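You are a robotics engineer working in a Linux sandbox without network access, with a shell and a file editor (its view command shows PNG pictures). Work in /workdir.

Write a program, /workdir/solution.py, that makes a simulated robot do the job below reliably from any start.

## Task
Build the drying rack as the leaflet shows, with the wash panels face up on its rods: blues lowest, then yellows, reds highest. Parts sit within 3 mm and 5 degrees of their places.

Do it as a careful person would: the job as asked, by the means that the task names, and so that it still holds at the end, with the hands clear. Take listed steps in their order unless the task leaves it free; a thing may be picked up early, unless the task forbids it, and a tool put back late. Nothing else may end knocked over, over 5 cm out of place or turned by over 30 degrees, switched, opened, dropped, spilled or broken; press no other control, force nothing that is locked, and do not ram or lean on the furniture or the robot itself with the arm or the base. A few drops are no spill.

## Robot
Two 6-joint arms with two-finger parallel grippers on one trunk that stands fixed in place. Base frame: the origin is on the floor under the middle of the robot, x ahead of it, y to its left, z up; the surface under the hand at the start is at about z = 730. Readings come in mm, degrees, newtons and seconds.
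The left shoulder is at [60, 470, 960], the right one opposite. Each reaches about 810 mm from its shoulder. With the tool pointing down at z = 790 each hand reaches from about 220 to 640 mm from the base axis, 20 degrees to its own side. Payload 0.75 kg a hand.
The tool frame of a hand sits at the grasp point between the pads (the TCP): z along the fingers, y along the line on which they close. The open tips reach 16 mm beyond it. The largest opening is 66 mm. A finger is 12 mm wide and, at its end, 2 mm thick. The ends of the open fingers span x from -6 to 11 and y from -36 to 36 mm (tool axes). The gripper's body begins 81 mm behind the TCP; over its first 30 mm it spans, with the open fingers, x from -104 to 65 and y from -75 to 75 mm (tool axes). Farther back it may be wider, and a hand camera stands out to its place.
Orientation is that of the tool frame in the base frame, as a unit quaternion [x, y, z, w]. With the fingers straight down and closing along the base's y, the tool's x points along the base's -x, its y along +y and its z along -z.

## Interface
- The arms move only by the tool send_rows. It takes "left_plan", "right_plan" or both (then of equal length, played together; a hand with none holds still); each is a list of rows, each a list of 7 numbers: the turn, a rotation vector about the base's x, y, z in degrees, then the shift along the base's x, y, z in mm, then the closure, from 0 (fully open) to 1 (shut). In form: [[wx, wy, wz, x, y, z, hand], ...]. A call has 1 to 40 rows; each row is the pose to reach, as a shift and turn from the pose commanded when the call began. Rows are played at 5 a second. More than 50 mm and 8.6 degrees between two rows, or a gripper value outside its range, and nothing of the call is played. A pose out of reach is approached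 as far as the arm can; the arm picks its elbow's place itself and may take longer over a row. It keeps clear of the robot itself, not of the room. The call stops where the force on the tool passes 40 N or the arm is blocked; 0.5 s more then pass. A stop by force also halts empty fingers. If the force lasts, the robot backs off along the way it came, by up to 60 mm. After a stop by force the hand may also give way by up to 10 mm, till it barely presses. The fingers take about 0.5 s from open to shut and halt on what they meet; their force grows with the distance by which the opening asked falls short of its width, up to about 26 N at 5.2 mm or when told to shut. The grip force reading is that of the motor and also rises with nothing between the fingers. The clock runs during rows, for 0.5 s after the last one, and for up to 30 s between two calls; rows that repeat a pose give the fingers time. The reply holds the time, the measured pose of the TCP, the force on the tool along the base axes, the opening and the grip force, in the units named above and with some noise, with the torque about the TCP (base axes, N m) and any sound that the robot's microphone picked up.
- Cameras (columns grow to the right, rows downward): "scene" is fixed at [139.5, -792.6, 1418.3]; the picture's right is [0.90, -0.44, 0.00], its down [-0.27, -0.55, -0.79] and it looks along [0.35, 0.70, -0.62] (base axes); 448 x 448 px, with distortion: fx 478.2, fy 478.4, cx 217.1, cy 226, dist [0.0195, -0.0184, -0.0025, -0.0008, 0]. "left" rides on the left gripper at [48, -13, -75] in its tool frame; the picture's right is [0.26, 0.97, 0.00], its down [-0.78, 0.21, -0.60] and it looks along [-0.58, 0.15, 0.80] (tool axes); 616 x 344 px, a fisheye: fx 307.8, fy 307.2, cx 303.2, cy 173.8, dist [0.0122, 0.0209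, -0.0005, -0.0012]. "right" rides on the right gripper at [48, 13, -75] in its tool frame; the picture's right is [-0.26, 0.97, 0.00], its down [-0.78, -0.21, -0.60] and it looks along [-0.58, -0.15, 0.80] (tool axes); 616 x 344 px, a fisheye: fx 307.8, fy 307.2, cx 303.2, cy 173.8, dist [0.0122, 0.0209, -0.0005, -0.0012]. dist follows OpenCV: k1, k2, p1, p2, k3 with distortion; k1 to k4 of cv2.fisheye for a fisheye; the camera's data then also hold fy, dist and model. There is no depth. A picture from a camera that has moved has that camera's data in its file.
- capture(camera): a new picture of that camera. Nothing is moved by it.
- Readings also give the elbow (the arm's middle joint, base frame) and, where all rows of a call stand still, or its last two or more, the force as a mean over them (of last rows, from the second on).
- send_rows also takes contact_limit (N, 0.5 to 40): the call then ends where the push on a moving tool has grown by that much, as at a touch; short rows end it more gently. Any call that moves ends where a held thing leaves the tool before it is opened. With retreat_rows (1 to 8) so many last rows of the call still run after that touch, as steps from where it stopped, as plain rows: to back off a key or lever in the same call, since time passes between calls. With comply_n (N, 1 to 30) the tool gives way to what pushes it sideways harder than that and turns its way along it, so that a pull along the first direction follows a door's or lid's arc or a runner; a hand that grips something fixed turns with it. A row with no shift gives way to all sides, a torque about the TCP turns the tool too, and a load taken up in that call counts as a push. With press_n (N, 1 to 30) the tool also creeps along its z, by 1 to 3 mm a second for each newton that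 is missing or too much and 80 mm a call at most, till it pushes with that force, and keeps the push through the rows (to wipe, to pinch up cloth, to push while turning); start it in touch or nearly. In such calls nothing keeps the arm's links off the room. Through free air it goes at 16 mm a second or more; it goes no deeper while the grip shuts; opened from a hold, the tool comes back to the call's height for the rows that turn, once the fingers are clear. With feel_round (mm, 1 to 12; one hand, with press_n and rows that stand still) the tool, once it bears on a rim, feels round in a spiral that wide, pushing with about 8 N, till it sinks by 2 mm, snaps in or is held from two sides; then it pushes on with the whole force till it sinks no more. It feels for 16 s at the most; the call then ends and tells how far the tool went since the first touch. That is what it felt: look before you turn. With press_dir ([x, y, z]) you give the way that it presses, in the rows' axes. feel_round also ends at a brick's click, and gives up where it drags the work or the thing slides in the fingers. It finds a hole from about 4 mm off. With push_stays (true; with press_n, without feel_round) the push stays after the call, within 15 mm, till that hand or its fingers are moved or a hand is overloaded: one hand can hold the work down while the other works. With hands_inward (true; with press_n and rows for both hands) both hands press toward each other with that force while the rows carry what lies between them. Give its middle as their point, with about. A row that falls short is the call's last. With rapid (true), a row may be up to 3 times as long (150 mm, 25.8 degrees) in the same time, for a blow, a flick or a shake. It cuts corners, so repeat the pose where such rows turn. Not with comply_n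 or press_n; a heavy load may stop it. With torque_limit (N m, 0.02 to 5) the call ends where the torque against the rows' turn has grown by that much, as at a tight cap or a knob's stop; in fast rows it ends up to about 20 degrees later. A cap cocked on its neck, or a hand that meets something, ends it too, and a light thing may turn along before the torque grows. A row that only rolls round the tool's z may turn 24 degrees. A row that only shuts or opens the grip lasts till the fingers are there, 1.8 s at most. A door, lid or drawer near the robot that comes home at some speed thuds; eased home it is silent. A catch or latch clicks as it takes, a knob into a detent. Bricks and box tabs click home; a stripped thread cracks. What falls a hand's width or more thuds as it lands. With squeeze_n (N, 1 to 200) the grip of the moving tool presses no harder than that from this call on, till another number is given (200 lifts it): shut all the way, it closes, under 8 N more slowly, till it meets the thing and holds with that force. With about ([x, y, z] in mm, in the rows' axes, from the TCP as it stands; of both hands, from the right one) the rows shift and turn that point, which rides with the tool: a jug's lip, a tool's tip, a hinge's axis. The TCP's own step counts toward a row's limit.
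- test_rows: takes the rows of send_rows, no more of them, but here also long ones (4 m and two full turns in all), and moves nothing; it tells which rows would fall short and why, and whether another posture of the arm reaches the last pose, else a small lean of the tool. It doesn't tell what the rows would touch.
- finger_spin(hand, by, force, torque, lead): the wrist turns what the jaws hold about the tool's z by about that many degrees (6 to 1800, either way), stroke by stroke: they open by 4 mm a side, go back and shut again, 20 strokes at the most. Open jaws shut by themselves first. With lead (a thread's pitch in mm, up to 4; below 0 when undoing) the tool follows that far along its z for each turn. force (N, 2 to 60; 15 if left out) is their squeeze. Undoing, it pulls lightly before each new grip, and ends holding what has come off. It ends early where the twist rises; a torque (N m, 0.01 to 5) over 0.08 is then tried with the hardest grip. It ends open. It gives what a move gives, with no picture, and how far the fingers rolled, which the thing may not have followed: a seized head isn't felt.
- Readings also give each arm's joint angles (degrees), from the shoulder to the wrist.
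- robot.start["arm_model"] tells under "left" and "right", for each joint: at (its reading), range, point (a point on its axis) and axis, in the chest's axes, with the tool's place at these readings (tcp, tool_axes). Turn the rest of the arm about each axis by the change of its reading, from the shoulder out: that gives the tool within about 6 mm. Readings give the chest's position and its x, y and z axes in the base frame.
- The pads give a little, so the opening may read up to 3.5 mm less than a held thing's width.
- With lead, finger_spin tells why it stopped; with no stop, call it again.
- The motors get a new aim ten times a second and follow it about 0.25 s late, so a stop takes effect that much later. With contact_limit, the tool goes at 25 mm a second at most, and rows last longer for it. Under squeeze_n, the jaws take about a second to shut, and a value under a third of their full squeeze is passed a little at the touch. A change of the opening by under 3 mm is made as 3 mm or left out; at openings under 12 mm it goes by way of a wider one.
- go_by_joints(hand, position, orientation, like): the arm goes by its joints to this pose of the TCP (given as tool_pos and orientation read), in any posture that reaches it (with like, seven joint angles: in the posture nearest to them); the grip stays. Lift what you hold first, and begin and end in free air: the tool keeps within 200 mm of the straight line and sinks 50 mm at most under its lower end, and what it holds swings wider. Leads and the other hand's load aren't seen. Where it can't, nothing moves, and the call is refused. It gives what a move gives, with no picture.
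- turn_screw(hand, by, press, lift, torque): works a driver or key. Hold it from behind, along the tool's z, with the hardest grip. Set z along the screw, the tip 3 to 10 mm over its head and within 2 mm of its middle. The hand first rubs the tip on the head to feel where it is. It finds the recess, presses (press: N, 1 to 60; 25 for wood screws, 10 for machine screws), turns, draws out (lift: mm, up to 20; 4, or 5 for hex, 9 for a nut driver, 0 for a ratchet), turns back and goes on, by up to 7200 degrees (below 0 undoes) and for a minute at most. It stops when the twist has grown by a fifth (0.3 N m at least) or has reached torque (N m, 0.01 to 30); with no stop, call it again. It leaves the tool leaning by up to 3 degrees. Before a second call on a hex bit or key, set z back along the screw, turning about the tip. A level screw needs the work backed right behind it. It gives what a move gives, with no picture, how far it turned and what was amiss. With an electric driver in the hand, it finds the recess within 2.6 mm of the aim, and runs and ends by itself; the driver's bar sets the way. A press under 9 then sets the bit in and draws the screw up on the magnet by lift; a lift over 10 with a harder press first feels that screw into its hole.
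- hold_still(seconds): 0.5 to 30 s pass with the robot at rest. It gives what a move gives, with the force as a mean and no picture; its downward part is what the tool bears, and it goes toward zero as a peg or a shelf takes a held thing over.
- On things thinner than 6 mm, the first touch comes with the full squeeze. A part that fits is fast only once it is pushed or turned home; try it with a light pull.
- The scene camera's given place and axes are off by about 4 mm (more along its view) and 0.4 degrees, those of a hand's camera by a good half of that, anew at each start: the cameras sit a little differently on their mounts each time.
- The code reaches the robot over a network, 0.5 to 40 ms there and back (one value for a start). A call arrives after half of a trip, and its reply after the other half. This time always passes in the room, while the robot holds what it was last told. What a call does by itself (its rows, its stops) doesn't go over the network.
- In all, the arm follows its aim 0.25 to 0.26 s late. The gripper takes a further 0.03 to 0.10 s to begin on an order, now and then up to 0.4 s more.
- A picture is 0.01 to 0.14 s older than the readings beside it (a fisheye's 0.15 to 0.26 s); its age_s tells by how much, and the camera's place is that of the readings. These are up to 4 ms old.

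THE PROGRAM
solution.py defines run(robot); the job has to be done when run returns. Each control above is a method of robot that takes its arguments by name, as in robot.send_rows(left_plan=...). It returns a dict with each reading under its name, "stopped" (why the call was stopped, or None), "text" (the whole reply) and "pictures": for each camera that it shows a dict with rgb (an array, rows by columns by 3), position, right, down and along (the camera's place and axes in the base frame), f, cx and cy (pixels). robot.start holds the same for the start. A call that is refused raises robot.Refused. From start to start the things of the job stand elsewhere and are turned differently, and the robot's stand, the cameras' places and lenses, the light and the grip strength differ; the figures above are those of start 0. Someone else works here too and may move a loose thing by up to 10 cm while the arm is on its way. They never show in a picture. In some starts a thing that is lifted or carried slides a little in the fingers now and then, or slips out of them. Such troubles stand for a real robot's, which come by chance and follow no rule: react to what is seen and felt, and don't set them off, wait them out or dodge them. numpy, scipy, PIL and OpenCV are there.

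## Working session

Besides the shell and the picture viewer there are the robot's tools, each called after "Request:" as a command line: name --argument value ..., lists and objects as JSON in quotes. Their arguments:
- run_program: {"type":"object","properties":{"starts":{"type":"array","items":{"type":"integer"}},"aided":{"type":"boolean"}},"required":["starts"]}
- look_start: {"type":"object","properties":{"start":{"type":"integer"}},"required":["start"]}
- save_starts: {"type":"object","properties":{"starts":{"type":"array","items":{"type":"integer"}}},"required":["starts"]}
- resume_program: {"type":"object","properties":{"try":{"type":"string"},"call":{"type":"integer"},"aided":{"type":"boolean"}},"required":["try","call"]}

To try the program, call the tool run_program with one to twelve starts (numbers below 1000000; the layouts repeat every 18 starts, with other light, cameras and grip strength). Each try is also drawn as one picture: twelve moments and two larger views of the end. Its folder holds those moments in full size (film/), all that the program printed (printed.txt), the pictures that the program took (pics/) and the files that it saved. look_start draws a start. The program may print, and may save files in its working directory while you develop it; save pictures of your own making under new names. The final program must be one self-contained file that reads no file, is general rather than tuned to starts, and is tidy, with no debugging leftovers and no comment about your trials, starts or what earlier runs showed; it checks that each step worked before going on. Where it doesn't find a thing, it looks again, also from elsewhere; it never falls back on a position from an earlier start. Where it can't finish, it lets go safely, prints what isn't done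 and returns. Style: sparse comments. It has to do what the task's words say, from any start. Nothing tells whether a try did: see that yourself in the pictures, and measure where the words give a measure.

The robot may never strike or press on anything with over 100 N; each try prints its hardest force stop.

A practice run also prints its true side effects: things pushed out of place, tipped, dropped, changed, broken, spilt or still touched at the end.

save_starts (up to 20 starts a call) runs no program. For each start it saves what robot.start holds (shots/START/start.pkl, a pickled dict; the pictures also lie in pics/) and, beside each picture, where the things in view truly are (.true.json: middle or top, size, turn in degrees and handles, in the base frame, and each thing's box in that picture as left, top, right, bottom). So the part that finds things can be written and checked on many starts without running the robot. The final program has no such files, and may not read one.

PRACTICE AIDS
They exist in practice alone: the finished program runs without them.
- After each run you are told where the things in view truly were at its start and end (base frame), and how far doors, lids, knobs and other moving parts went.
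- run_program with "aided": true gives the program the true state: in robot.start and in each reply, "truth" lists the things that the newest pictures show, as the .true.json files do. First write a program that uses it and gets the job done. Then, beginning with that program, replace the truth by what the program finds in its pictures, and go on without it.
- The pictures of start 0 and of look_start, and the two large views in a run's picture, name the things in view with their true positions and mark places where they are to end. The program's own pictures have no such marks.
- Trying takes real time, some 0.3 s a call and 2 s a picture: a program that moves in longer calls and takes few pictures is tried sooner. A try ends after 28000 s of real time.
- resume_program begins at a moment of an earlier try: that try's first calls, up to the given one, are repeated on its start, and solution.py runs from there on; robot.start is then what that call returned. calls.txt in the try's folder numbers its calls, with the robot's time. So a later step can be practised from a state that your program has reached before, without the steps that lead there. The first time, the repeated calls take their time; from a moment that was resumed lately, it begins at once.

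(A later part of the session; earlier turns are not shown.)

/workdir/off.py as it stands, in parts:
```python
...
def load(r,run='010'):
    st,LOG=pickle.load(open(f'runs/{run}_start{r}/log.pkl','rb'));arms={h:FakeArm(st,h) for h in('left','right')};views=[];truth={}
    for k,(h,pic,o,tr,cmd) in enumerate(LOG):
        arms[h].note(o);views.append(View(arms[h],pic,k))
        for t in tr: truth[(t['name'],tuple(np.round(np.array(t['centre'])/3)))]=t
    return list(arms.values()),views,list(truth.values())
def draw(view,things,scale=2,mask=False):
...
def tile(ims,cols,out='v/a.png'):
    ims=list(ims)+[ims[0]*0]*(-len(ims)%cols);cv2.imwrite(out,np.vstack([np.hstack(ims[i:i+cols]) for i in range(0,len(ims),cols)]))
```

```bash
cd /workdir && wc -l s/*.py && ls
```

```text
   73 s/a_geo.py
   48 s/b_kin.py
  110 s/c_shapes.py
  218 s/d_view.py
   65 s/e_find.py
  514 total
mont.py
off.py
old
out.txt
pics
runs
s
shots
solution.py
src
start0
t1.py
t2.py
t3.py
t4.py
t_carve.py
t_g.py
t_h.py
t_h2.py
t_m.py
v
x2.py
```

```bash
cd /workdir && cat s/a_geo.py s/b_kin.py s/c_shapes.py
```

```text
"""Builds the drying rack: looks the table over, then moves one part at a time and checks it."""
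import functools
import itertools

import cv2
import numpy as np
from scipy import fft
from scipy.spatial.transform import Rotation

X, Y, Z = np.eye(3)
DOWN = np.diag([-1.0, 1.0, -1.0])
TABLE_Z = 730.0
norm = np.linalg.norm


# ---------------------------------------------------------------- geometry (mm, degrees)

def rot(vec):
    return Rotation.from_rotvec(vec, degrees=True).as_matrix()


def rotvec(R):
    return Rotation.from_matrix(R).as_rotvec(degrees=True)


def pose(p=(0, 0, 0), R=np.eye(3)):
    T = np.eye(4)
    T[:3, :3], T[:3, 3] = R, p
    return T


def inv(T):
    return pose(-T[:3, :3].T @ T[:3, 3], T[:3, :3].T)


def apply(T, P):
    return np.asarray(P, float) @ np.swapaxes(T[..., :3, :3], -1, -2) + T[..., None, :3, 3]


def unit(v):
    return v / np.maximum(norm(v, axis=-1, keepdims=True), 1e-9)


def angle(a, b):
    return np.degrees(np.arccos(np.clip((unit(a) * unit(b)).sum(-1), -1, 1)))


def shifted(T, d):
    return pose(T[:3, 3] + d, T[:3, :3])


def nudged(T, d):
    """T shifted by d[:3] and turned about its own origin by d[3:], in the outer axes."""
    return pose(T[:3, 3] + d[:3], rot(d[3:]) @ T[:3, :3])


def gap(A, B):
    """The nudge that takes B to A."""
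    return np.r_[A[:3, 3] - B[:3, 3], rotvec(A[:3, :3] @ B[:3, :3].T)]


def grid(*axes):
    return np.stack(np.meshgrid(*axes, indexing='ij'), -1).reshape(-1, len(axes)).astype(float)


def span(low, high, step):
    return np.linspace(low, high, int(np.ceil(abs(high - low) / step)) + 1)


def hand_pose(p, yaw=0, tilt=0, lean=0):
    return pose(p, rot(Z * yaw) @ rot(X * lean) @ rot(-Y * tilt) @ DOWN)


class Chain:
    """Kinematics of one arm, elbow up."""

    def __init__(self, model, chest):
        used = [j for j, axis in enumerate(model['axis']) if np.any(axis)]
        shoulder, elbow, wrist = np.array(model['point'])[used][[1, 2, 4]]
        self.range = np.array(model['range'])[used]
        self.shoulder = shoulder + chest
        self.upper, self.fore, self.hand = norm(elbow - shoulder), norm(wrist - elbow), norm(model['tcp'] - wrist)
        self.crook = model['at'][used[2]] - angle(elbow - shoulder, wrist - elbow)
        self.reach = self.upper + self.fore

    def links(self, q):
        turn, up, fore, roll, bend, spin = rot(
            [Z * q[0], Y * (q[1] + self.crook), Y * (q[1] + q[2]), Z * q[3], Y * q[4], Z * q[5]])
        fore = turn @ fore
        R = fore @ roll @ bend @ spin
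        elbow = self.shoulder + self.upper * (turn @ up)[:, 2]
        wrist = elbow + self.fore * fore[:, 2]
        axes = [Z, turn[:, 1], turn[:, 1], fore[:, 2], fore @ roll[:, 1], R[:, 2]]
        points = [self.shoulder, self.shoulder, elbow, wrist, wrist, wrist]
        return pose(wrist + self.hand * R[:, 2], R), np.array(axes), np.array(points)

    def forward(self, q):
        return self.links(q)[0]

    def jacobian(self, q, at):
        _, axes, points = self.links(q)
        return np.c_[np.radians(np.cross(axes, at - points)), axes].T

    def wrist(self, T):
        return T[..., :3, 3] - self.hand * T[..., :3, 2] - self.shoulder

    def solve(self, T):
        """Joint angles for one pose or many; beyond reach, those of the stretched arm."""
        w, a, b = self.wrist(T), self.upper, self.fore
        d = np.clip(norm(w, axis=-1), 50, self.reach - 0.01)
        turn = np.arctan2(w[..., 1], w[..., 0])
        slope = np.arctan2(np.hypot(w[..., 0], w[..., 1]), w[..., 2])
        up = slope - np.arccos((a * a + d * d - b * b) / (2 * a * d)) - np.radians(self.crook)
        fore = slope + np.arccos((b * b + d * d - a * a) / (2 * b * d))
        F = Rotation.from_euler('ZY', np.stack([turn, fore], -1)).as_matrix()
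        R = np.swapaxes(F, -1, -2) @ T[..., :3, :3]
        return np.degrees(np.stack([turn, up, fore - up, np.arctan2(R[..., 1, 2], R[..., 0, 2]),
                                    np.arccos(np.clip(R[..., 2, 2], -1, 1)),
                                    np.arctan2(R[..., 2, 1], -R[..., 2, 0])], -1))


# ---------------------------------------------------------------- shapes: long along x, origin at the bottom

class Shape:
    """Boxes for hiding and collisions; edge samples (point, tangent, two face normals) for the pictures."""

    def __init__(self, name, boxes, edges, rounds=(), pegs=(), step=4.0, tone=0, slop=0.0):
        self.name, self.tone, self.slop, self.rounds = name, tone, slop, list(rounds) + list(pegs)
        self.body = np.array(boxes, float)
        self.boxes = np.array(list(boxes) + [(p - [r, r, 0], q + [r, r, 1.5]) for p, q, r in pegs], float)
        self.low, self.high = self.body[:, 0].min(0), self.body[:, 1].max(0)
        self.middle, self.radius = (self.low + self.high) / 2, norm(self.high - self.low) / 2 + 6
        self.step = step
        self.samples = np.array([(point, unit(q - p), n1, n2) for p, q, n1, n2 in edges
                                 for point in along(p, q, step)])
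        point, tangent, n1, n2 = self.samples.transpose(1, 0, 2)
        self.top = np.stack([point, tangent, n1 + n2 - Z])[:, point[:, 2] > self.high[2] - 0.01]
        self.skin = np.vstack([box_points(*box, max(step, 6)) for box in self.boxes])

    def outline(self, eye):
        """Points, tangents and outward directions (zero at creases) of the edges that face the eye."""
        point, tangent, n1, n2 = self.samples.transpose(1, 0, 2)
        front1, front2 = ((eye - point) * n1).sum(1) > 0, ((eye - point) * n2).sum(1) > 0
        found = [np.stack([point, tangent, (n1 + n2) * (front1 != front2)[:, None]], 1)[front1 | front2]]
        for p, q, r in self.rounds:
            axis = unit(q - p)
            view = eye - p - axis * ((eye - p) @ axis)
            sine = min(r / (norm(view) + 1e-6), 0.99)
            points = along(p, q, self.step)
            for side in (-1, 1):
                out = unit(view) * sine + side * np.cross(axis, unit(view)) * np.sqrt(1 - sine ** 2)
                found.append(np.stack(np.broadcast_arrays(points + r * out, axis, out), 1))
        return np.vstack(found).transpose(1, 0, 2)


def along(p, q, step):
    n = max(1, round(norm(q - p) / step))
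    return p + (q - p) * ((np.arange(n) + 0.8) / (n + 0.6))[:, None]


def box_points(low, high, step):
    points = grid(*[span(a, b, step) for a, b in zip(low, high)])
    return points[((points == low) | (points == high)).any(1)]


def prism_edges(profile, half):
    """Edges of an anticlockwise x-z profile drawn out along y."""
    corners = np.insert(np.array(profile, float), 1, 0, axis=1)
    ends = np.roll(corners, -1, 0)
    normals = unit(np.cross(Y, ends - corners))
    edges = [(p + side * half * Y, q + side * half * Y, n, side * Y)
             for p, q, n in zip(corners, ends, normals) for side in (-1, 1)]
    return edges + [(p - half * Y, p + half * Y, n, m) for p, n, m in zip(corners, normals, np.roll(normals, 1, 0))]


def ring_edges(centre, axis, radius, count):
    spoke = unit(np.cross(axis, Y))
    corners = [centre + radius * rot(axis * a) @ spoke for a in np.linspace(0, 360, count + 1)]
    return [(p, q, axis, unit(p + q - 2 * centre)) for p, q in zip(corners, corners[1:])]


def block(name, x, y, z, feet=0, marks=(), **more):
    edges = prism_edges([(-x, feet), (x, feet), (x, z), (-x, z)], y)
    return Shape(name, [((-x, -y, 0), (x, y, z))], edges + list(marks), **more)


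def peg(x, y, z):
    return np.array([x, y, z]), np.array([x, y, z + PEG_HEIGHT - 1.5]), 4.0


def side_shape():
    top, floor, inner, outer = SIDE_HEIGHT, SIDE_HEIGHT - 11, NOTCH_X - 5.5, NOTCH_X + 5.5
    right = [(65, 0), (65, top), (outer, top), (outer, floor), (inner, floor), (inner, top)]
    boxes = [((-65, -8, 0), (65, 8, floor))]
    boxes += [((a, -8, floor - 1), (b, 8, top)) for a, b in ((-65, -outer), (-inner, inner), (outer, 65))]
    return Shape('side', boxes, prism_edges(right + [(-x, z) for x, z in right[::-1]], 8),
                 pegs=[peg(x, 0, top) for x in (-PEG_X, PEG_X)])


def rod_shape():
    ends = [np.array([x, 0, 5.0]) for x in (-106, 106)]
    rims = ring_edges(ends[0], -X, 4.7, 10) + ring_edges(ends[1], X, 4.7, 10)
    return Shape('rod', [((-106, -4.3, 0.7), (106, 4.3, 9.3))], rims, rounds=[(*ends, 4.4)], slop=0.9)


def panel_shape():
    paint = np.insert([(-55.0, -23), (46, -23), (46, 23), (-55, 23)], 2, PANEL_HEIGHT, axis=1)
    return block('panel', 58, 26, PANEL_HEIGHT, marks=[(p, q, Z, Z) for p, q in zip(paint, np.roll(paint, -1, 0))])


MAT_HEIGHT, BASE_HEIGHT, SIDE_HEIGHT, CAP_HEIGHT, PANEL_HEIGHT, PEG_HEIGHT = 12.0, 17.5, 36.0, 18.0, 3.0, 10.0
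PEG_X, NOTCH_X, STACK_Y, PANEL_Y = 52.0, 28.0, 90.0, 36.0
MAT = block('mat', 164, 429, MAT_HEIGHT, step=10, tone=-1)
BASE = block('base', 70, 110, BASE_HEIGHT, feet=3.5, step=5, tone=1,
             pegs=[peg(x, y, BASE_HEIGHT) for x in (-PEG_X, PEG_X) for y in (-STACK_Y, STACK_Y)])
SIDE, ROD, PANEL, CAP = side_shape(), rod_shape(), panel_shape(), block('cap', 65, 8, CAP_HEIGHT)

# Cross-sections of a finger: z, x from, x to, and y from, y to beyond half the opening.
FINGER = np.array([(16.5, -2.5, 8.5, 0, 2), (-30, -19, 19, 3, 22.5), (-45, -25, 24, 4, 27.5),
                   (-58, -29, 30, 4.5, 30.5), (-76, -29, 29, 4.5, 32)])


def finger_points(opening, step, grow=0.0):
    """Points round each cross-section: finger, section, point, xyz."""
    z = span(FINGER[0, 0], FINGER[-1, 0], step)
    x0, x1, y0, y1 = [np.interp(-z, -FINGER[:, 0], FINGER[:, k])[:, None] + grow * (-1) ** k for k in range(1, 5)]
    u, v = np.array([p for p in grid(span(0, 1, 0.2), span(0, 1, 0.34)) if 0 in p or 1 in p]).T
    points = np.stack(np.broadcast_arrays(x0 + u * (x1 - x0), opening / 2 + y0 + v * (y1 - y0), z[:, None] + grow), -1)
    return np.stack([points, points * [1, -1, 1]])
```

```bash
cd /workdir && cat s/d_view.py s/e_find.py
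```

```text
# ---------------------------------------------------------------- pictures

class Thing:
    """Something on the table or in a hand, whose pose the pictures refine."""

    def __init__(self, shape, T, doubt):
        self.shape, self.local, self.doubt = shape, T, np.array(doubt, float)
        self.offset = np.zeros(6)
        self.holder = self.colour = None
        self.since = 0

    @property
    def T(self):
        return self.holder.tool() @ self.local if self.holder else self.local

    def nudge(self, d):
        self.local = nudged(self.local, d)


class View:
    """One picture of a hand camera, with the arm's posture."""

    def __init__(self, arm, picture, number):
        self.arm, self.q, self.number = arm, arm.q, number
        self.f, self.c = np.array([picture['f'], picture['fy']]), np.array([picture['cx'], picture['cy']])
        self.dist = picture['dist']
        axes = rot(rotvec(np.stack([picture['right'], picture['down'], picture['along']], 1)))
        self.mount = inv(arm.chain.forward(self.q)) @ pose(picture['position'], axes)
        self.slack, self.offset, self.doubt = np.zeros(6), np.zeros(6), np.repeat([0.4, 0.12], 3)
        image = cv2.GaussianBlur(picture['rgb'].astype(np.float32), (0, 0), 0.8)
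        self.image = (image * 256).astype(np.uint16)
        self.size = np.array(image.shape[1::-1])
        self.clear = np.ones(image.shape[:2], np.uint8)
        lens = inv(self.mount @ arm.mount_error())
        for finger in finger_points(arm.opening, 3, grow=arm.blur):
            for piece in np.concatenate([finger[1:], finger[:-1]], 1):
                seen = apply(lens, piece)
                if seen[:, 2].max() > 0:
                    cv2.fillConvexPoly(self.clear, cv2.convexHull(self.project(seen).astype(np.int32)), 0)
        self.lines = (line_map(image) * self.clear[..., None] * 127).astype(np.int8)

    def nudge(self, d):
        self.slack = self.slack + d

    def tool(self):
        return nudged(self.arm.calibrated(self.q), self.slack)

    def camera(self):
        return self.tool() @ self.mount @ self.arm.mount_error()

    def project(self, P):
        r = np.hypot(P[..., 0], P[..., 1]) + 1e-9
        a = np.arctan2(r, P[..., 2])
        b, k = np.minimum(a * a, 2.5), self.dist
        return P[..., :2] * (a * (1 + b * (k[0] + b * (k[1] + b * (k[2] + b * k[3])))) / r)[..., None] * self.f + self.c

    def pixel(self, uv):
        u = np.clip(uv + 0.5, 0, self.size - 1).astype(np.intp)
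        return u[..., 1], u[..., 0]

    def shows(self, uv):
        return ((uv > 2) & (uv < self.size - 3)).all(-1) & (self.clear[self.pixel(uv)] > 0)

    def sample(self, uv):
        uv = uv.astype(np.float32)
        return cv2.remap(self.image, uv, None, cv2.INTER_LINEAR, borderMode=cv2.BORDER_REPLICATE).astype(np.float32) / 256

    def evidence(self, uv, normal):
        """From -1 to 1: how well lines in the picture agree with edges at these pixels."""
        lines = self.lines[self.pixel(uv)]
        return (lines[..., 0] * (normal[:, 0] ** 2 - normal[:, 1] ** 2) + lines[..., 1] * 2 * normal.prod(1)) / 127

    def match(self, uv, normal, reach, tone=0):
        """Distance along each normal to the likeliest edge (NaN for none); tone asks for a light or dark inside."""
        step = max(0.5, reach / 10)
        s = np.arange(-reach - 2 * step, reach + 2.01 * step, step)
        line = uv[:, None] + normal[:, None] * s[:, None]
        profile = sum(self.sample(line + k * normal[:, None, ::-1] * [1, -1]) for k in (-1.5, 0, 1.5)) / 3
        change = profile[:, 2:] - profile[:, :-2]
        slope = np.maximum(-tone * change.sum(2), 0) if tone else norm(change, axis=2)
        before, here, after = slope[:, :-2], slope[:, 1:-1], slope[:, 2:]
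        peak = (here >= before) & (here > after) & (here > 2 + 0.02 * profile[:, 2:-2].max(2))
        peak &= self.shows(line[:, 2:-2])
        score = peak * here ** (1.0 if tone else 0.5) * np.exp(-(s[2:-2] / reach) ** 2)
        best = np.arange(len(uv)), score.argmax(1)
        bend = np.minimum(before[best] - 2 * here[best] + after[best], -1e-6)
        distance = s[2:-2][best[1]] + step * (before[best] - after[best]) / (2 * bend)
        return np.where(score[best] > 0, distance, np.nan)


def gradients(image):
    """The strength of the colour change, and its doubled direction as a complex number."""
    gx, gy = cv2.Sobel(image, cv2.CV_32F, 1, 0), cv2.Sobel(image, cv2.CV_32F, 0, 1)
    doubled = ((gx + 1j * gy) ** 2).sum(2)
    return np.sqrt(np.abs(doubled)) / (30 + image.max(2)), doubled / (np.abs(doubled) + 1e-6)


def line_map(image, width=2.0, floor=0.08):
    """Thin lines with their doubled direction, about equally strong whatever their contrast."""
    strength, direction = gradients(image)
    ridge = np.maximum(strength - cv2.GaussianBlur(strength, (0, 0), width), 0)
    lines = direction * ridge ** 2 / (ridge ** 2 + floor ** 2)
    return cv2.GaussianBlur(np.dstack([lines.real, lines.imag]), (0, 0), 0.8)


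class Edges:
    """The edges of a thing that a view should show."""

    def __init__(self, view, thing, others, top_only=False):
        self.view, self.thing = view, thing
        camera, T = view.camera(), placed(thing, view)
        eye, lens = camera[:3, 3], inv(camera)
        point, tangent, out = thing.shape.top if top_only else thing.shape.outline(apply(inv(T), eye)[0])
        point, tangent, out = apply(T, point), tangent @ T[:3, :3].T, out @ T[:3, :3].T
        keep = view.shows(view.project(apply(lens, point)))
        keep[keep] = ~hidden(view, eye, point[keep], {thing, *others})
        self.point, seen = point[keep], apply(lens, point[keep])
        self.uv = view.project(seen)
        self.flow = np.stack([view.project(seen + 0.1 * axis) - self.uv for axis in camera[:3, :3]], 2) * 10
        self.normal = unit(np.einsum('nij,nj->ni', self.flow, tangent[keep]))[:, ::-1] * [1, -1]
        self.pull = np.einsum('ni,nij->nj', self.normal, self.flow)
        sign = np.where((self.pull * out[keep]).sum(1) < 0, -1, 1)[:, None]
        self.normal, self.pull = self.normal * sign, self.pull * sign
        self.lengthwise = np.abs(tangent[keep] @ T[:3, 0]) > 0.9
        self.slop = thing.shape.slop * np.median(norm(self.pull, axis=1)) if len(self) else 0

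    def __len__(self):
        return len(self.point)

    def jacobian(self, origin):
        """Pixels along the normals for a nudge of the thing about the origin."""
        return np.c_[self.pull, np.radians(np.cross(self.point - origin, self.pull))]


def placed(thing, view):
    return view.tool() @ thing.local if thing.holder is view.arm else thing.T


def hidden(view, eye, points, things):
    covered = np.zeros(len(points), bool)
    rays = points - eye
    length = (rays * rays).sum(1)
    for thing in things:
        if thing.since > view.number:
            continue
        T = placed(thing, view)
        middle = T[:3, :3] @ thing.shape.middle + T[:3, 3] - eye
        share = np.clip(rays @ middle / length, 0, 1)
        near = np.flatnonzero(norm(rays * share[:, None] - middle, axis=1) < thing.shape.radius)
        if len(near):
            inset = np.array([1, -1])[:, None] * (0.2 if thing.shape is not MAT else 1.5)
            cuts = (thing.shape.body + inset - (eye - T[:3, 3]) @ T[:3, :3]) / (rays[near] @ T[:3, :3] + 1e-9)[:, None, None]
            enter, leave = cuts.min(2).max(2), cuts.max(2).min(2)
            covered[near] |= ((enter < leave) & (enter < 1) & (leave > 0)).any(1)
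    return covered


def in_sight(view, thing):
    camera = view.camera()
    middle = apply(inv(camera) @ placed(thing, view), thing.shape.middle)[0]
    distance = norm(middle)
    return (thing.since <= view.number and distance < 330 + thing.shape.radius
            and (distance < thing.shape.radius or angle(middle, Z) < 66 + np.degrees(np.arcsin(thing.shape.radius / distance))))


def adjust(unknowns, prior, pairs, others, reaches):
    """Fits the unknowns (arms, views, things) to the edges of the (view, thing) pairs; returns their information."""
    ends = np.cumsum([len(u.offset) for u in unknowns])
    slot = {u: np.arange(end - len(u.offset), end) for u, end in zip(unknowns, ends)}
    for reach in reaches:
        information, push = prior.copy(), -prior @ np.concatenate([u.offset for u in unknowns])
        for view, thing in pairs:
            tone = thing.shape.tone * (reach > 6)
            edges = Edges(view, thing, others, top_only=bool(tone))
            if len(edges) < 6:
                continue
            distance = view.match(edges.uv, edges.normal, reach + edges.slop, tone)
            good, scale = np.isfinite(distance), max(0.6, reach / 4) + edges.slop
            weight = 1 / (scale ** 2 + distance[good] ** 2) / (1 + good.sum() / 30)
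            blocks = [(slot[u], J[good]) for u, J in sensitivities(edges) if u in slot]
            index, J = np.concatenate([b[0] for b in blocks]), np.hstack([b[1] for b in blocks])
            information[np.ix_(index, index)] += (J.T * weight) @ J
            push[index] += (J.T * weight) @ distance[good]
        step = np.linalg.solve(information, push)
        for u in unknowns:
            u.nudge(step[slot[u]])
            u.offset = u.offset + step[slot[u]]
    return information


def sensitivities(edges):
    view, thing, arm = edges.view, edges.thing, edges.view.arm
    tool, camera = view.tool(), view.camera()
    own = edges.jacobian(placed(thing, view)[:3, 3])
    mount = -edges.jacobian(camera[:3, 3]) @ np.kron(np.eye(2), camera[:3, :3])
    if thing.holder:
        return [(thing, own @ np.kron(np.eye(2), tool[:3, :3])), (arm, np.c_[np.zeros((len(edges), 9)), mount])]
    hand = -edges.jacobian(tool[:3, 3])
    joints = hand @ arm.chain.jacobian(view.q + arm.error[:6], tool[:3, 3] - arm.error[6:9])
    return [(thing, own), (view, hand), (arm, np.c_[joints, hand[:, :3], mount])]


def support(thing, views, others):
    """The shares of a thing's lengthwise and crosswise edges that the views bear out, and how many they show."""
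    hits, counts = np.zeros(2), np.zeros(2)
    for view in views:
        edges = Edges(view, thing, others)
        if len(edges):
            hit = np.abs(view.match(edges.uv, edges.normal, 2.5 + edges.slop)) < 1.1 + edges.slop
            hits += hit[edges.lengthwise].sum(), hit[~edges.lengthwise].sum()
            counts += edges.lengthwise.sum(), (~edges.lengthwise).sum()
    return (hits + 1) / (counts + 2), counts


def vague(unknowns):
    return np.diag(np.concatenate([u.doubt for u in unknowns]) ** -2.0)


# ---------------------------------------------------------------- finding things

AREA = np.array([(150.0, -640.0), (860.0, 720.0)])
LYING = rot(X * 90)
# How a top looks from above: weight of its edges, then brightness + j saturation inside and around it.
LOOKS = {'base': (0.2, 1 - 2j, -1 - 2j), 'mat': (1, -1j, 1j), 'panel': (1, 0.5j, 0), 'side': (1, 0.3 + 0.3j, -0.3),
         'cap': (1, -0.3 + 0.6j, 0), 'rod': (1, 0.6 - 0.6j, -0.6)}


def top_view(views, height, cell):
    """Lines and colours of all views, laid over each other on one level."""
    xs, ys = (np.arange(low, high, cell) for low, high in AREA.T)
    total = np.zeros((3, len(xs), len(ys)), np.complex64)
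    for view in views:
        camera = view.camera()
        drop = camera[2, 3] - height
        i, j = (slice(*np.searchsorted(axis, at + drop * np.array([-1.6, 1.6]))) for axis, at in zip((xs, ys), camera[:2, 3]))
        points = np.stack(np.broadcast_arrays(xs[i, None], ys[j], height), -1)
        if min(points.shape) < 3:
            continue
        seen = apply(inv(camera), points)
        uv = view.project(seen)
        weight = cv2.erode(view.shows(uv).astype(np.float32), None) * drop ** 2 * 4e4 / (seen * seen).sum(-1) ** 2
        patch = view.sample(uv)
        lines, bright = line_map(patch, 1.5, 0.15), patch.max(2) + 1
        colour = bright / 255 - 0.5 + 1j * (0.7 - patch.min(2) / bright)
        total[:, i, j] += weight * np.stack([1j * lines[..., 1] - lines[..., 0], colour, np.ones_like(colour)])
    return total[:2] / (total[2].real + 0.08)


def pattern(shape, R, top, cell):
    """Points and weights of the top of a shape that rests turned by R."""
    point, tangent, out = (a @ R.T for a in shape.outline(R.T @ (Z * 1e5 + [1, 1, 0])))
    keep = (np.abs(point[:, 2] - top) < 1) & (np.abs(tangent[:, 2]) < 0.1)
    point, tangent, out = point[keep, :2], tangent[keep] @ [1, 1j, 0], unit(out[keep, :2])
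    rim = out.any(1)
    edge, inner, outer = LOOKS[shape.name]
    inset = {'base': 20, 'panel': 8}.get(shape.name, 2 * cell)
    bands = np.vstack([point[rim] - inset * out[rim], point[rim] + inset * out[rim]])
    return ((point @ [1, 1j], -edge * tangent ** 2 / len(point)),
            (bands @ [1, 1j], np.repeat([inner, outer], rim.sum()) / rim.sum()))


def proposals(shape, R, floor, views, count, cell=2.0):
    """The likeliest level poses of a shape turned by R and resting at that height, best first."""
    heights = (shape.body.reshape(-1, 3) if shape is not ROD else np.array([[0, 0, 0], [0, 0, 5.0]])) @ R[2]
    maps = top_view(views, floor + np.ptp(heights), cell)
    size = [fft.next_fast_len(n + 30) for n in maps.shape[1:]]
    spectra, patterns = fft.fft2(maps, size), pattern(shape, R, heights.max(), cell)
    best, best_yaw = np.full(size, -9, np.float32), np.zeros(size, np.float32)
    whole = 180 if np.allclose(R[2], Z) and shape is not PANEL else 360
    for yaw in np.arange(0, whole, min(3, 100 * cell / shape.radius)):
        turn, kernels = np.exp(1j * np.radians(yaw)), np.zeros_like(spectra)
        for kernel, (points, weights), factor in zip(kernels, patterns, (turn ** 2, 1)):
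            cells = np.round(points * turn / cell)
            np.add.at(kernel, (cells.real.astype(int) % size[0], cells.imag.astype(int) % size[1]), weights * factor)
        score = fft.ifft2((spectra * fft.fft2(kernels).conj()).sum(0)).real
        best_yaw[score > best] = yaw
        best = np.maximum(best, score)
    peaks = np.argwhere(best == cv2.dilate(best, np.ones((9, 9))))
    peaks = peaks[np.argsort(-best[tuple(peaks.T)])[:count]]
    return [(best[i, j], pose((*AREA[0] + [i * cell, j * cell], floor - heights.min()), rot(Z * best_yaw[i, j]) @ R))
            for i, j in peaks]
```

```bash
cd /workdir && cat off.py t2.py t4.py x2.py
```

```text
# offline harness
import pickle,glob,time,sys,os
for f in sorted(glob.glob('s/[a-e]_*.py')): exec(compile(open(f).read(),f,'exec'))
np.set_printoptions(precision=1,suppress=True,linewidth=220)
RUNS=[0,19,38,61,80,100,120,140,161]
class FakeArm:
    def __init__(s,st,h):
        s.name=h;s.blur=3;s.chain=Chain(st['arm_model'][h],st['chest position']);s.error=np.zeros(15);s.offset=np.zeros(15)
        s.doubt=np.array([1,1,1,2.5,2.5,2.5,4,4,2,2,2,2,.25,.25,.25])
    def nudge(s,d): s.error=s.error+d
    def calibrated(s,q): return shifted(s.chain.forward(q+s.error[:6]),s.error[6:9])
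    def mount_error(s): return pose(s.error[9:12],rot(s.error[12:]))
    def note(s,o):
        s.q=s.chain.solve(pose(o[s.name+'_tool_pos'],Rotation.from_quat(o[s.name+'_orientation']).as_matrix()));s.opening=o[s.name+'_opening']
def load(r,run='010'):
    st,LOG=pickle.load(open(f'runs/{run}_start{r}/log.pkl','rb'));arms={h:FakeArm(st,h) for h in('left','right')};views=[];truth={}
    for k,(h,pic,o,tr,cmd) in enumerate(LOG):
        arms[h].note(o);views.append(View(arms[h],pic,k))
        for t in tr: truth[(t['name'],tuple(np.round(np.array(t['centre'])/3)))]=t
    return list(arms.values()),views,list(truth.values())
def draw(view,things,scale=2,mask=False):
    im=cv2.resize((255*(view.image[:,:,::-1]/65280.)**.8).astype(np.uint8),None,fx=scale,fy=scale,interpolation=cv2.INTER_CUBIC)
    if mask:
        cs,_=cv2.findContours(view.clear,cv2.RETR_LIST,cv2.CHAIN_APPROX_NONE);cv2.drawContours(im,[((c+.5)*scale).astype(np.int32) for c in cs],-1,(255,0,255),1)
    for t in things:
        if not in_sight(view,t): continue
        e=Edges(view,t,things)
        if not len(e): continue
        d=view.match(e.uv,e.normal,2)
        for u,ok in zip((e.uv+.5)*scale-.5,np.abs(d)<1): cv2.circle(im,(int(round(u[0]*16)),int(round(u[1]*16))),16,(0,255,0) if ok else (0,0,255),-1,cv2.LINE_AA,4)
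    return im[::-1,::-1]
def tile(ims,cols,out='v/a.png'):
    ims=list(ims)+[ims[0]*0]*(-len(ims)%cols);cv2.imwrite(out,np.vstack([np.hstack(ims[i:i+cols]) for i in range(0,len(ims),cols)]))
exec(open('off.py').read())
def sup(thing,views,others):
    a=[];col=[]
    for v in views:
        if in_sight(v,thing):
            e=Edges(v,thing,others)
            if len(e)>5: a.append(np.c_[np.abs(v.match(e.uv,e.normal,2.5))<1,v.evidence(e.uv,e.normal)])
    a=np.vstack(a) if a else np.zeros((1,2))
    return a.mean(0),len(a)
def boot(r):
    arms,views,truth=load(r)
    x0=round((min(t['centre'][0] for t in truth if t['name']=='rack rod')-300)/50)*50;y0=max(t['centre'][1] for t in truth if t['name']=='rack rod')-240
    P=proposals(BASE,np.eye(3),742,views,3,5)
    base=Thing(BASE,P[0][1],[30,30,.3,.1,.1,10])
    U=arms+[base];adjust(U,vague(U),[(v,base) for v in views if in_sight(v,base)],[],(45,35,25,18,12,8))
    P=proposals(MAT,np.eye(3),730,views,2,5)
    mat=Thing(MAT,P[0][1],[30,30,.1,.02,.02,5])
    U=arms+[base,mat];adjust(U,vague(U),[(v,t) for v in views for t in(base,mat) if in_sight(v,t)],[base],(20,15,12,8,8,5,4,3,3,2,2))
    print(r,'base',base.T[:3,3]-[505+x0,y0-45,742],rotvec(base.T[:3,:3])[2].round(1),arms[0].error[:12],arms[1].error[:12],*[(100*sup(t,views,[base])[0]).round() for t in(base,mat)])
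    return arms,views,truth,base,mat,x0,y0
if __name__=='__main__':
  for r in map(int,sys.argv[1:]) if sys.argv[1:] else RUNS:
    t0=time.time();arms,views,truth,base,mat,x0,y0=boot(r);things=[mat,base]
    I=np.eye(3)
    for shape,R,floor,n in((PANEL,I,752,8),(SIDE,I,742,9),(SIDE,I,730,3),(SIDE,LYING,730,3),(CAP,I,742,4),(ROD,I,748.5,9)):
        o=[]
        for sc,T in proposals(shape,R,floor,views,n):
            t=Thing(shape,T,[5,5,1,1,1,3]);pairs=[(v,t) for v in views if in_sight(v,t)]
            adjust([t],vague([t]),pairs,things,(4,3,2));(a,b),m=sup(t,views,things)
            c=apply(t.T,shape.middle)[0];err=min(norm(c-u['centre']) for u in truth)
            o.append('%s%d/%d/%d'%('*' if err<12 else '',sc*100,a*100,b*100))
            if a>.6 and b>.2: things.append(t)
        print('  ',shape.name,floor,' '.join(o))
    print('   %.1fs'%(time.time()-t0))
  tile([draw(views[k],things,1) for k in(0,2,4,7,9,14,16,19,20)],3)
__name__='x';exec(open('t2.py').read())
import collections
def full(r):
    arms,views,truth,base,mat,x0,y0=boot(r);things=[mat,base];I=np.eye(3);info=[]
    for shape,rests,n in((PANEL,((I,752),),6),(SIDE,((I,742),(I,730),(LYING,730)),6),(CAP,((I,742),),2),(ROD,((I,748.5),),6)):
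        C=[]
        for R,floor in rests:
          for sc,T in proposals(shape,R,floor,views,n+3):
            t=Thing(shape,T,[5,5,3,3,3,3] if shape is not ROD else [5,5,.1,.1,.1,3]);vs=[v for v in views if in_sight(v,t)]
            adjust([t],vague([t]),[(v,t) for v in vs],things,(6,4,3,2,2));s,c=support(t,vs,things);C.append((s.mean()+sc*(.3 if shape is not ROD else 2),s,sc,t,T))
        C.sort(key=lambda c:-c[0]);k=0;o=[]
        for q,s,sc,t,T in C:
            c=apply(t.T,shape.middle)[0]
            if any(norm(apply(u.T,u.shape.middle)[0]-c)<22 for u in things[2:]): continue
            o.append('%s%d/%d/%d'%('*' if k<n else '',sc*100,*s*100))
            if k<n:
                d=gap(t.T,T);flat=abs(d[2])<2.5 and norm(d[3:5])<3
                if flat: t.local=nudged(T,d*[1,1,0,0,0,1]);t.doubt=np.array([9,9,.02,.02,.02,9])
                things.append(t)
            k+=1
            if k>n+1: break
        info.append(shape.name+' '+' '.join(o))
    base.doubt=np.array([30,30,.02,.02,.02,10]);base.offset[:]=0
    base.local=pose((*base.T[:2,3],742),rot(Z*rotvec(base.T[:3,:3])[2]))
    for t in things[2:]: t.offset[:]=0
    U=arms+things+views;pairs=[(v,t) for v in views for t in things if in_sight(v,t)]
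    adjust(U,vague(U),pairs,things,(4,3,2,2))
    return arms,views,truth,things,info
for r in map(int,sys.argv[1:]) if sys.argv[1:] else RUNS:
    arms,views,truth,things,info=full(r);print('  ',' | '.join(info))
    print('   slack',np.std([v.slack for v in views],0)*10,'err',arms[0].error,arms[1].error)
    pickle.dump(([a.error for a in arms],[(t.shape.name,t.local,t.doubt) for t in things],[v.slack for v in views]),open(f'v/full{r}.pkl','wb'))
import pickle
SURVEY = [(340, 140, 970, 0, 0, 0), (420, 120, 930, 0, -18, 0), (430, 150, 930, -60, -5, 0), (400, 70, 910, -10, 20, 15),
          (330, 170, 920, -90, -15, 0), (300, 60, 920, 20, -20, -15), (320, 280, 920, 0, -22, 0), (480, 260, 920, -10, -20, 0),
          (400, 280, 920, 65, -5, 0), (460, 440, 920, 0, -18, 0), (310, 460, 930, 10, -10, 10), (480, 430, 920, -75, 10, 0)]
def run(robot):
    LOG=[]
    for h,sg in(('left',1),('right',-1)):
        o=robot.start;ch=Chain(o['arm_model'][h],o['chest position'])
        cmd=pose(o[h+'_tool_pos'],Rotation.from_quat(o[h+'_orientation']).as_matrix())
        def go(T,hold=2):
            nonlocal cmd,o
            a,b=ch.solve(cmd),ch.solve(T);d=gap(T,cmd);n=int(max(norm(d[:3])/28,np.abs(b-a).max()/5,norm(d[3:])/5))+2
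            Ts=[ch.forward(a+(b-a)*(i+1)/n) for i in range(n)]+[T]*hold
            o=robot.send_rows(**{h+'_plan':[[*map(float,gap(t,cmd)[3:]),*map(float,gap(t,cmd)[:3]),0] for t in Ts]});cmd=T
            if o['stopped']: print(o['stopped'])
        for x,y,z,yaw,tilt,lean in SURVEY:
            go(hand_pose((x,sg*y,z),sg*yaw,tilt,sg*lean))
            c=robot.capture(camera=h)
            LOG.append((h,c['pictures'][h],{k:v for k,v in o.items() if k not in('pictures','text','truth')},c.get('truth'),cmd))
        go(hand_pose((300,sg*330,970)),0)
    pickle.dump(({k:v for k,v in robot.start.items() if k!='pictures'},LOG),open('log.pkl','wb'))
```

View /workdir/start0/pics/000_scene.png

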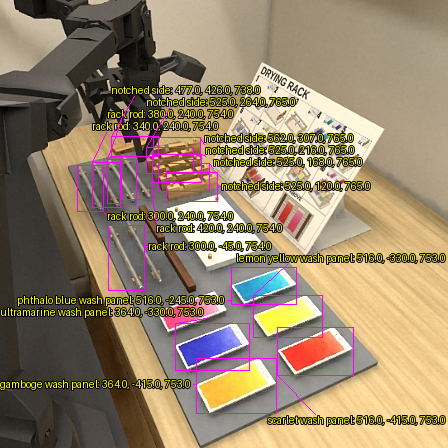

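```bash
cd /workdir && ls v runs shots | head -100; python -c "
import json;d=json.load(open('shots/0/pics/000_scene.true.json')) if __import__('os').path.exists('shots/0/pics/000_scene.true.json') else None
print(d)" | cut -c1-2500
```

```text
runs:
002_start2
003_start0
004_start0
004_start3
004_start6
005_start0
006_start0
006_start19
007_start0
008_start0
009_start0
010_start0
010_start100
010_start120
010_start140
010_start161
010_start19
010_start38
010_start61
010_start80

shots:
0
1
10
11
12
13
14
15
16
17
2
3
4
5
6
7
8
9

v:
a.png
b.png
boot0.pkl
boot100.pkl
boot120.pkl
boot140.pkl
boot161.pkl
boot19.pkl
boot38.pkl
boot61.pkl
boot80.pkl
c0.txt
c3.txt
c6.txt
fit00.png
fit01.png
fit02.png
fit03.png
fit04.png
fit05.png
fit06.png
fit07.png
fit08.png
fit09.png
fit10.png
fit11.png
fit12.png
fit13.png
fit14.png
fit15.png
fit16.png
fit17.png
fit18.png
fit19.png
fit20.png
fit21.png
fit22.png
fit23.png
fit24.png
fit25.png
fit26.png
fit27.png
fit28.png
fit29.png
fit30.png
fit31.png
fit32.png
fit33.png
fit34.png
fit35.png
fit36.png
fit37.png
fit38.png
fit39.png
fit40.png
fit41.png
fit42.png
{'time_s': 0.0, 'things': [{'name': 'notched side', 'centre': [525.0, 120.0, 765.0], 'size': [16.0, 130.0, 47.0], 'yaw': -90.0, 'tilt': 0, 'foot_top_z': [742.0, 789.0], 'box': [166, 172, 217, 201]}, {'name': 'rack rod', 'centre': [300.0, 240.0, 754.0], 'size': [212.0, 10.0, 10.0], 'yaw': -90.0, 'tilt': 6, 'foot_top_z': [748.0, 759.0], 'box': [77, 165, 103, 211]}, {'name': 'ultramarine wash panel', 'centre': [364.0, -330.0, 753.0], 'size': [52.0, 116.0, 4.0], 'yaw': -90.0, 'tilt': 0, 'foot_top_z': [751.0, 755.0], 'box': [175, 323, 249, 370]}, {'name': 'notched side', 'centre': [525.0, 168.0, 765.0], 'size': [16.0, 130.0, 47.0], 'yaw': -90.0, 'tilt': 0, 'foot_top_z': [742.0, 789.0], 'box':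 [158, 163, 209, 191]}, {'name': 'rack rod', 'centre': [340.0, 240.0, 754.0], 'size': [212.0, 10.0, 10.0], 'yaw': -90.0, 'tilt': 6, 'foot_top_z': [748.0, 759.0], 'box': [92, 162, 120, 207]}, {'name': 'phthalo blue wash panel', 'centre': [516.0, -245.0, 753.0], 'size': [52.0, 116.0, 4.0], 'yaw': -90.0, 'tilt': 0, 'foot_top_z': [751.0, 755.0], 'box': [231, 267, 296, 304]}, {'name': 'notched side', 'centre': [525.0, 216.0, 765.0], 'size': [16.0, 130.0, 47.0], 'yaw': -90.0, 'tilt': 0, 'foot_top_z': [742.0, 789.0], 'box': [152, 154, 201, 182]}, {'name': 'rack rod', 'centre': [380.0, 240.0, 754.0], 'size': [212.0, 10.0, 10.0], 'yaw': -90.0, 'tilt': 6, 'foot_top_z': [748.0, 759.0], 'box': [107, 159, 136, 203]}, {'name': 'gamboge wash panel', 'centre': [364.0, -415.0, 753.0], 'size': [52.0, 116.0, 4.0], 'yaw': -90.0, 'tilt': 0, 'foot_top_z': [751.0, 755.0], 'box': [196, 358, 276, 413]}, {'name': 'notched side', 'centre': [525.0, 264.0, 765.0], 'size': [16.0, 130.0, 47.0], 'yaw': -90.0, 'tilt': 0, 'foot_top_z': [742.0, 789.0], 'box': [146, 147, 193, 173]}, {'name': 'rack rod', 'centre': [420.0, 240.0, 754.0], 'size': [212.0, 10.0, 10.0], 'yaw': -90.0, 'tilt': 6, 'foot_top_z': [748.0, 759.0], 'box': [121, 156, 152, 199]}, {'name': 'lemon yellow wash panel', 'centre': [516.0, -330.0, 753.0], 'size': [52.0, 116.0, 4.0], 'yaw': -90.0, 'tilt': 0, 'foot_top_z': [751.0, 755.0], 'box': [253, 295, 322, 337]}, {'name': 'notched side', 'centre': [562.0, 307.0, 765.0], 'size': [16.0, 130.0, 47.0], 'yaw': 83.0, 'tilt': 0, 'foot_top_z': [742.0, 789.0], 'box': [153, 137, 200, 159]}, {'name': 'rack rod', 'centre': [300.0, -45.0, 754.0], 'size': [212.0, 10.0, 10.0], 'yaw': -90.0, 'tilt': 6, 'foot_top_z': [748.0, 759.0], 'box': [108, 225, 144, 290]}, {'name': 'scarlet wash panel', 'centre': [516.0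, -
```

```bash
cd /workdir && export OMP_NUM_THREADS=1 && cat > t5.py <<'E'
exec(open('off.py').read())
arms,views,truth=load(161)
tile([draw(views[k],[],1) for k in(0,1,2,3,4,7,11,12,15)],3)
E
python t5.py
```

```text
(no output)
```

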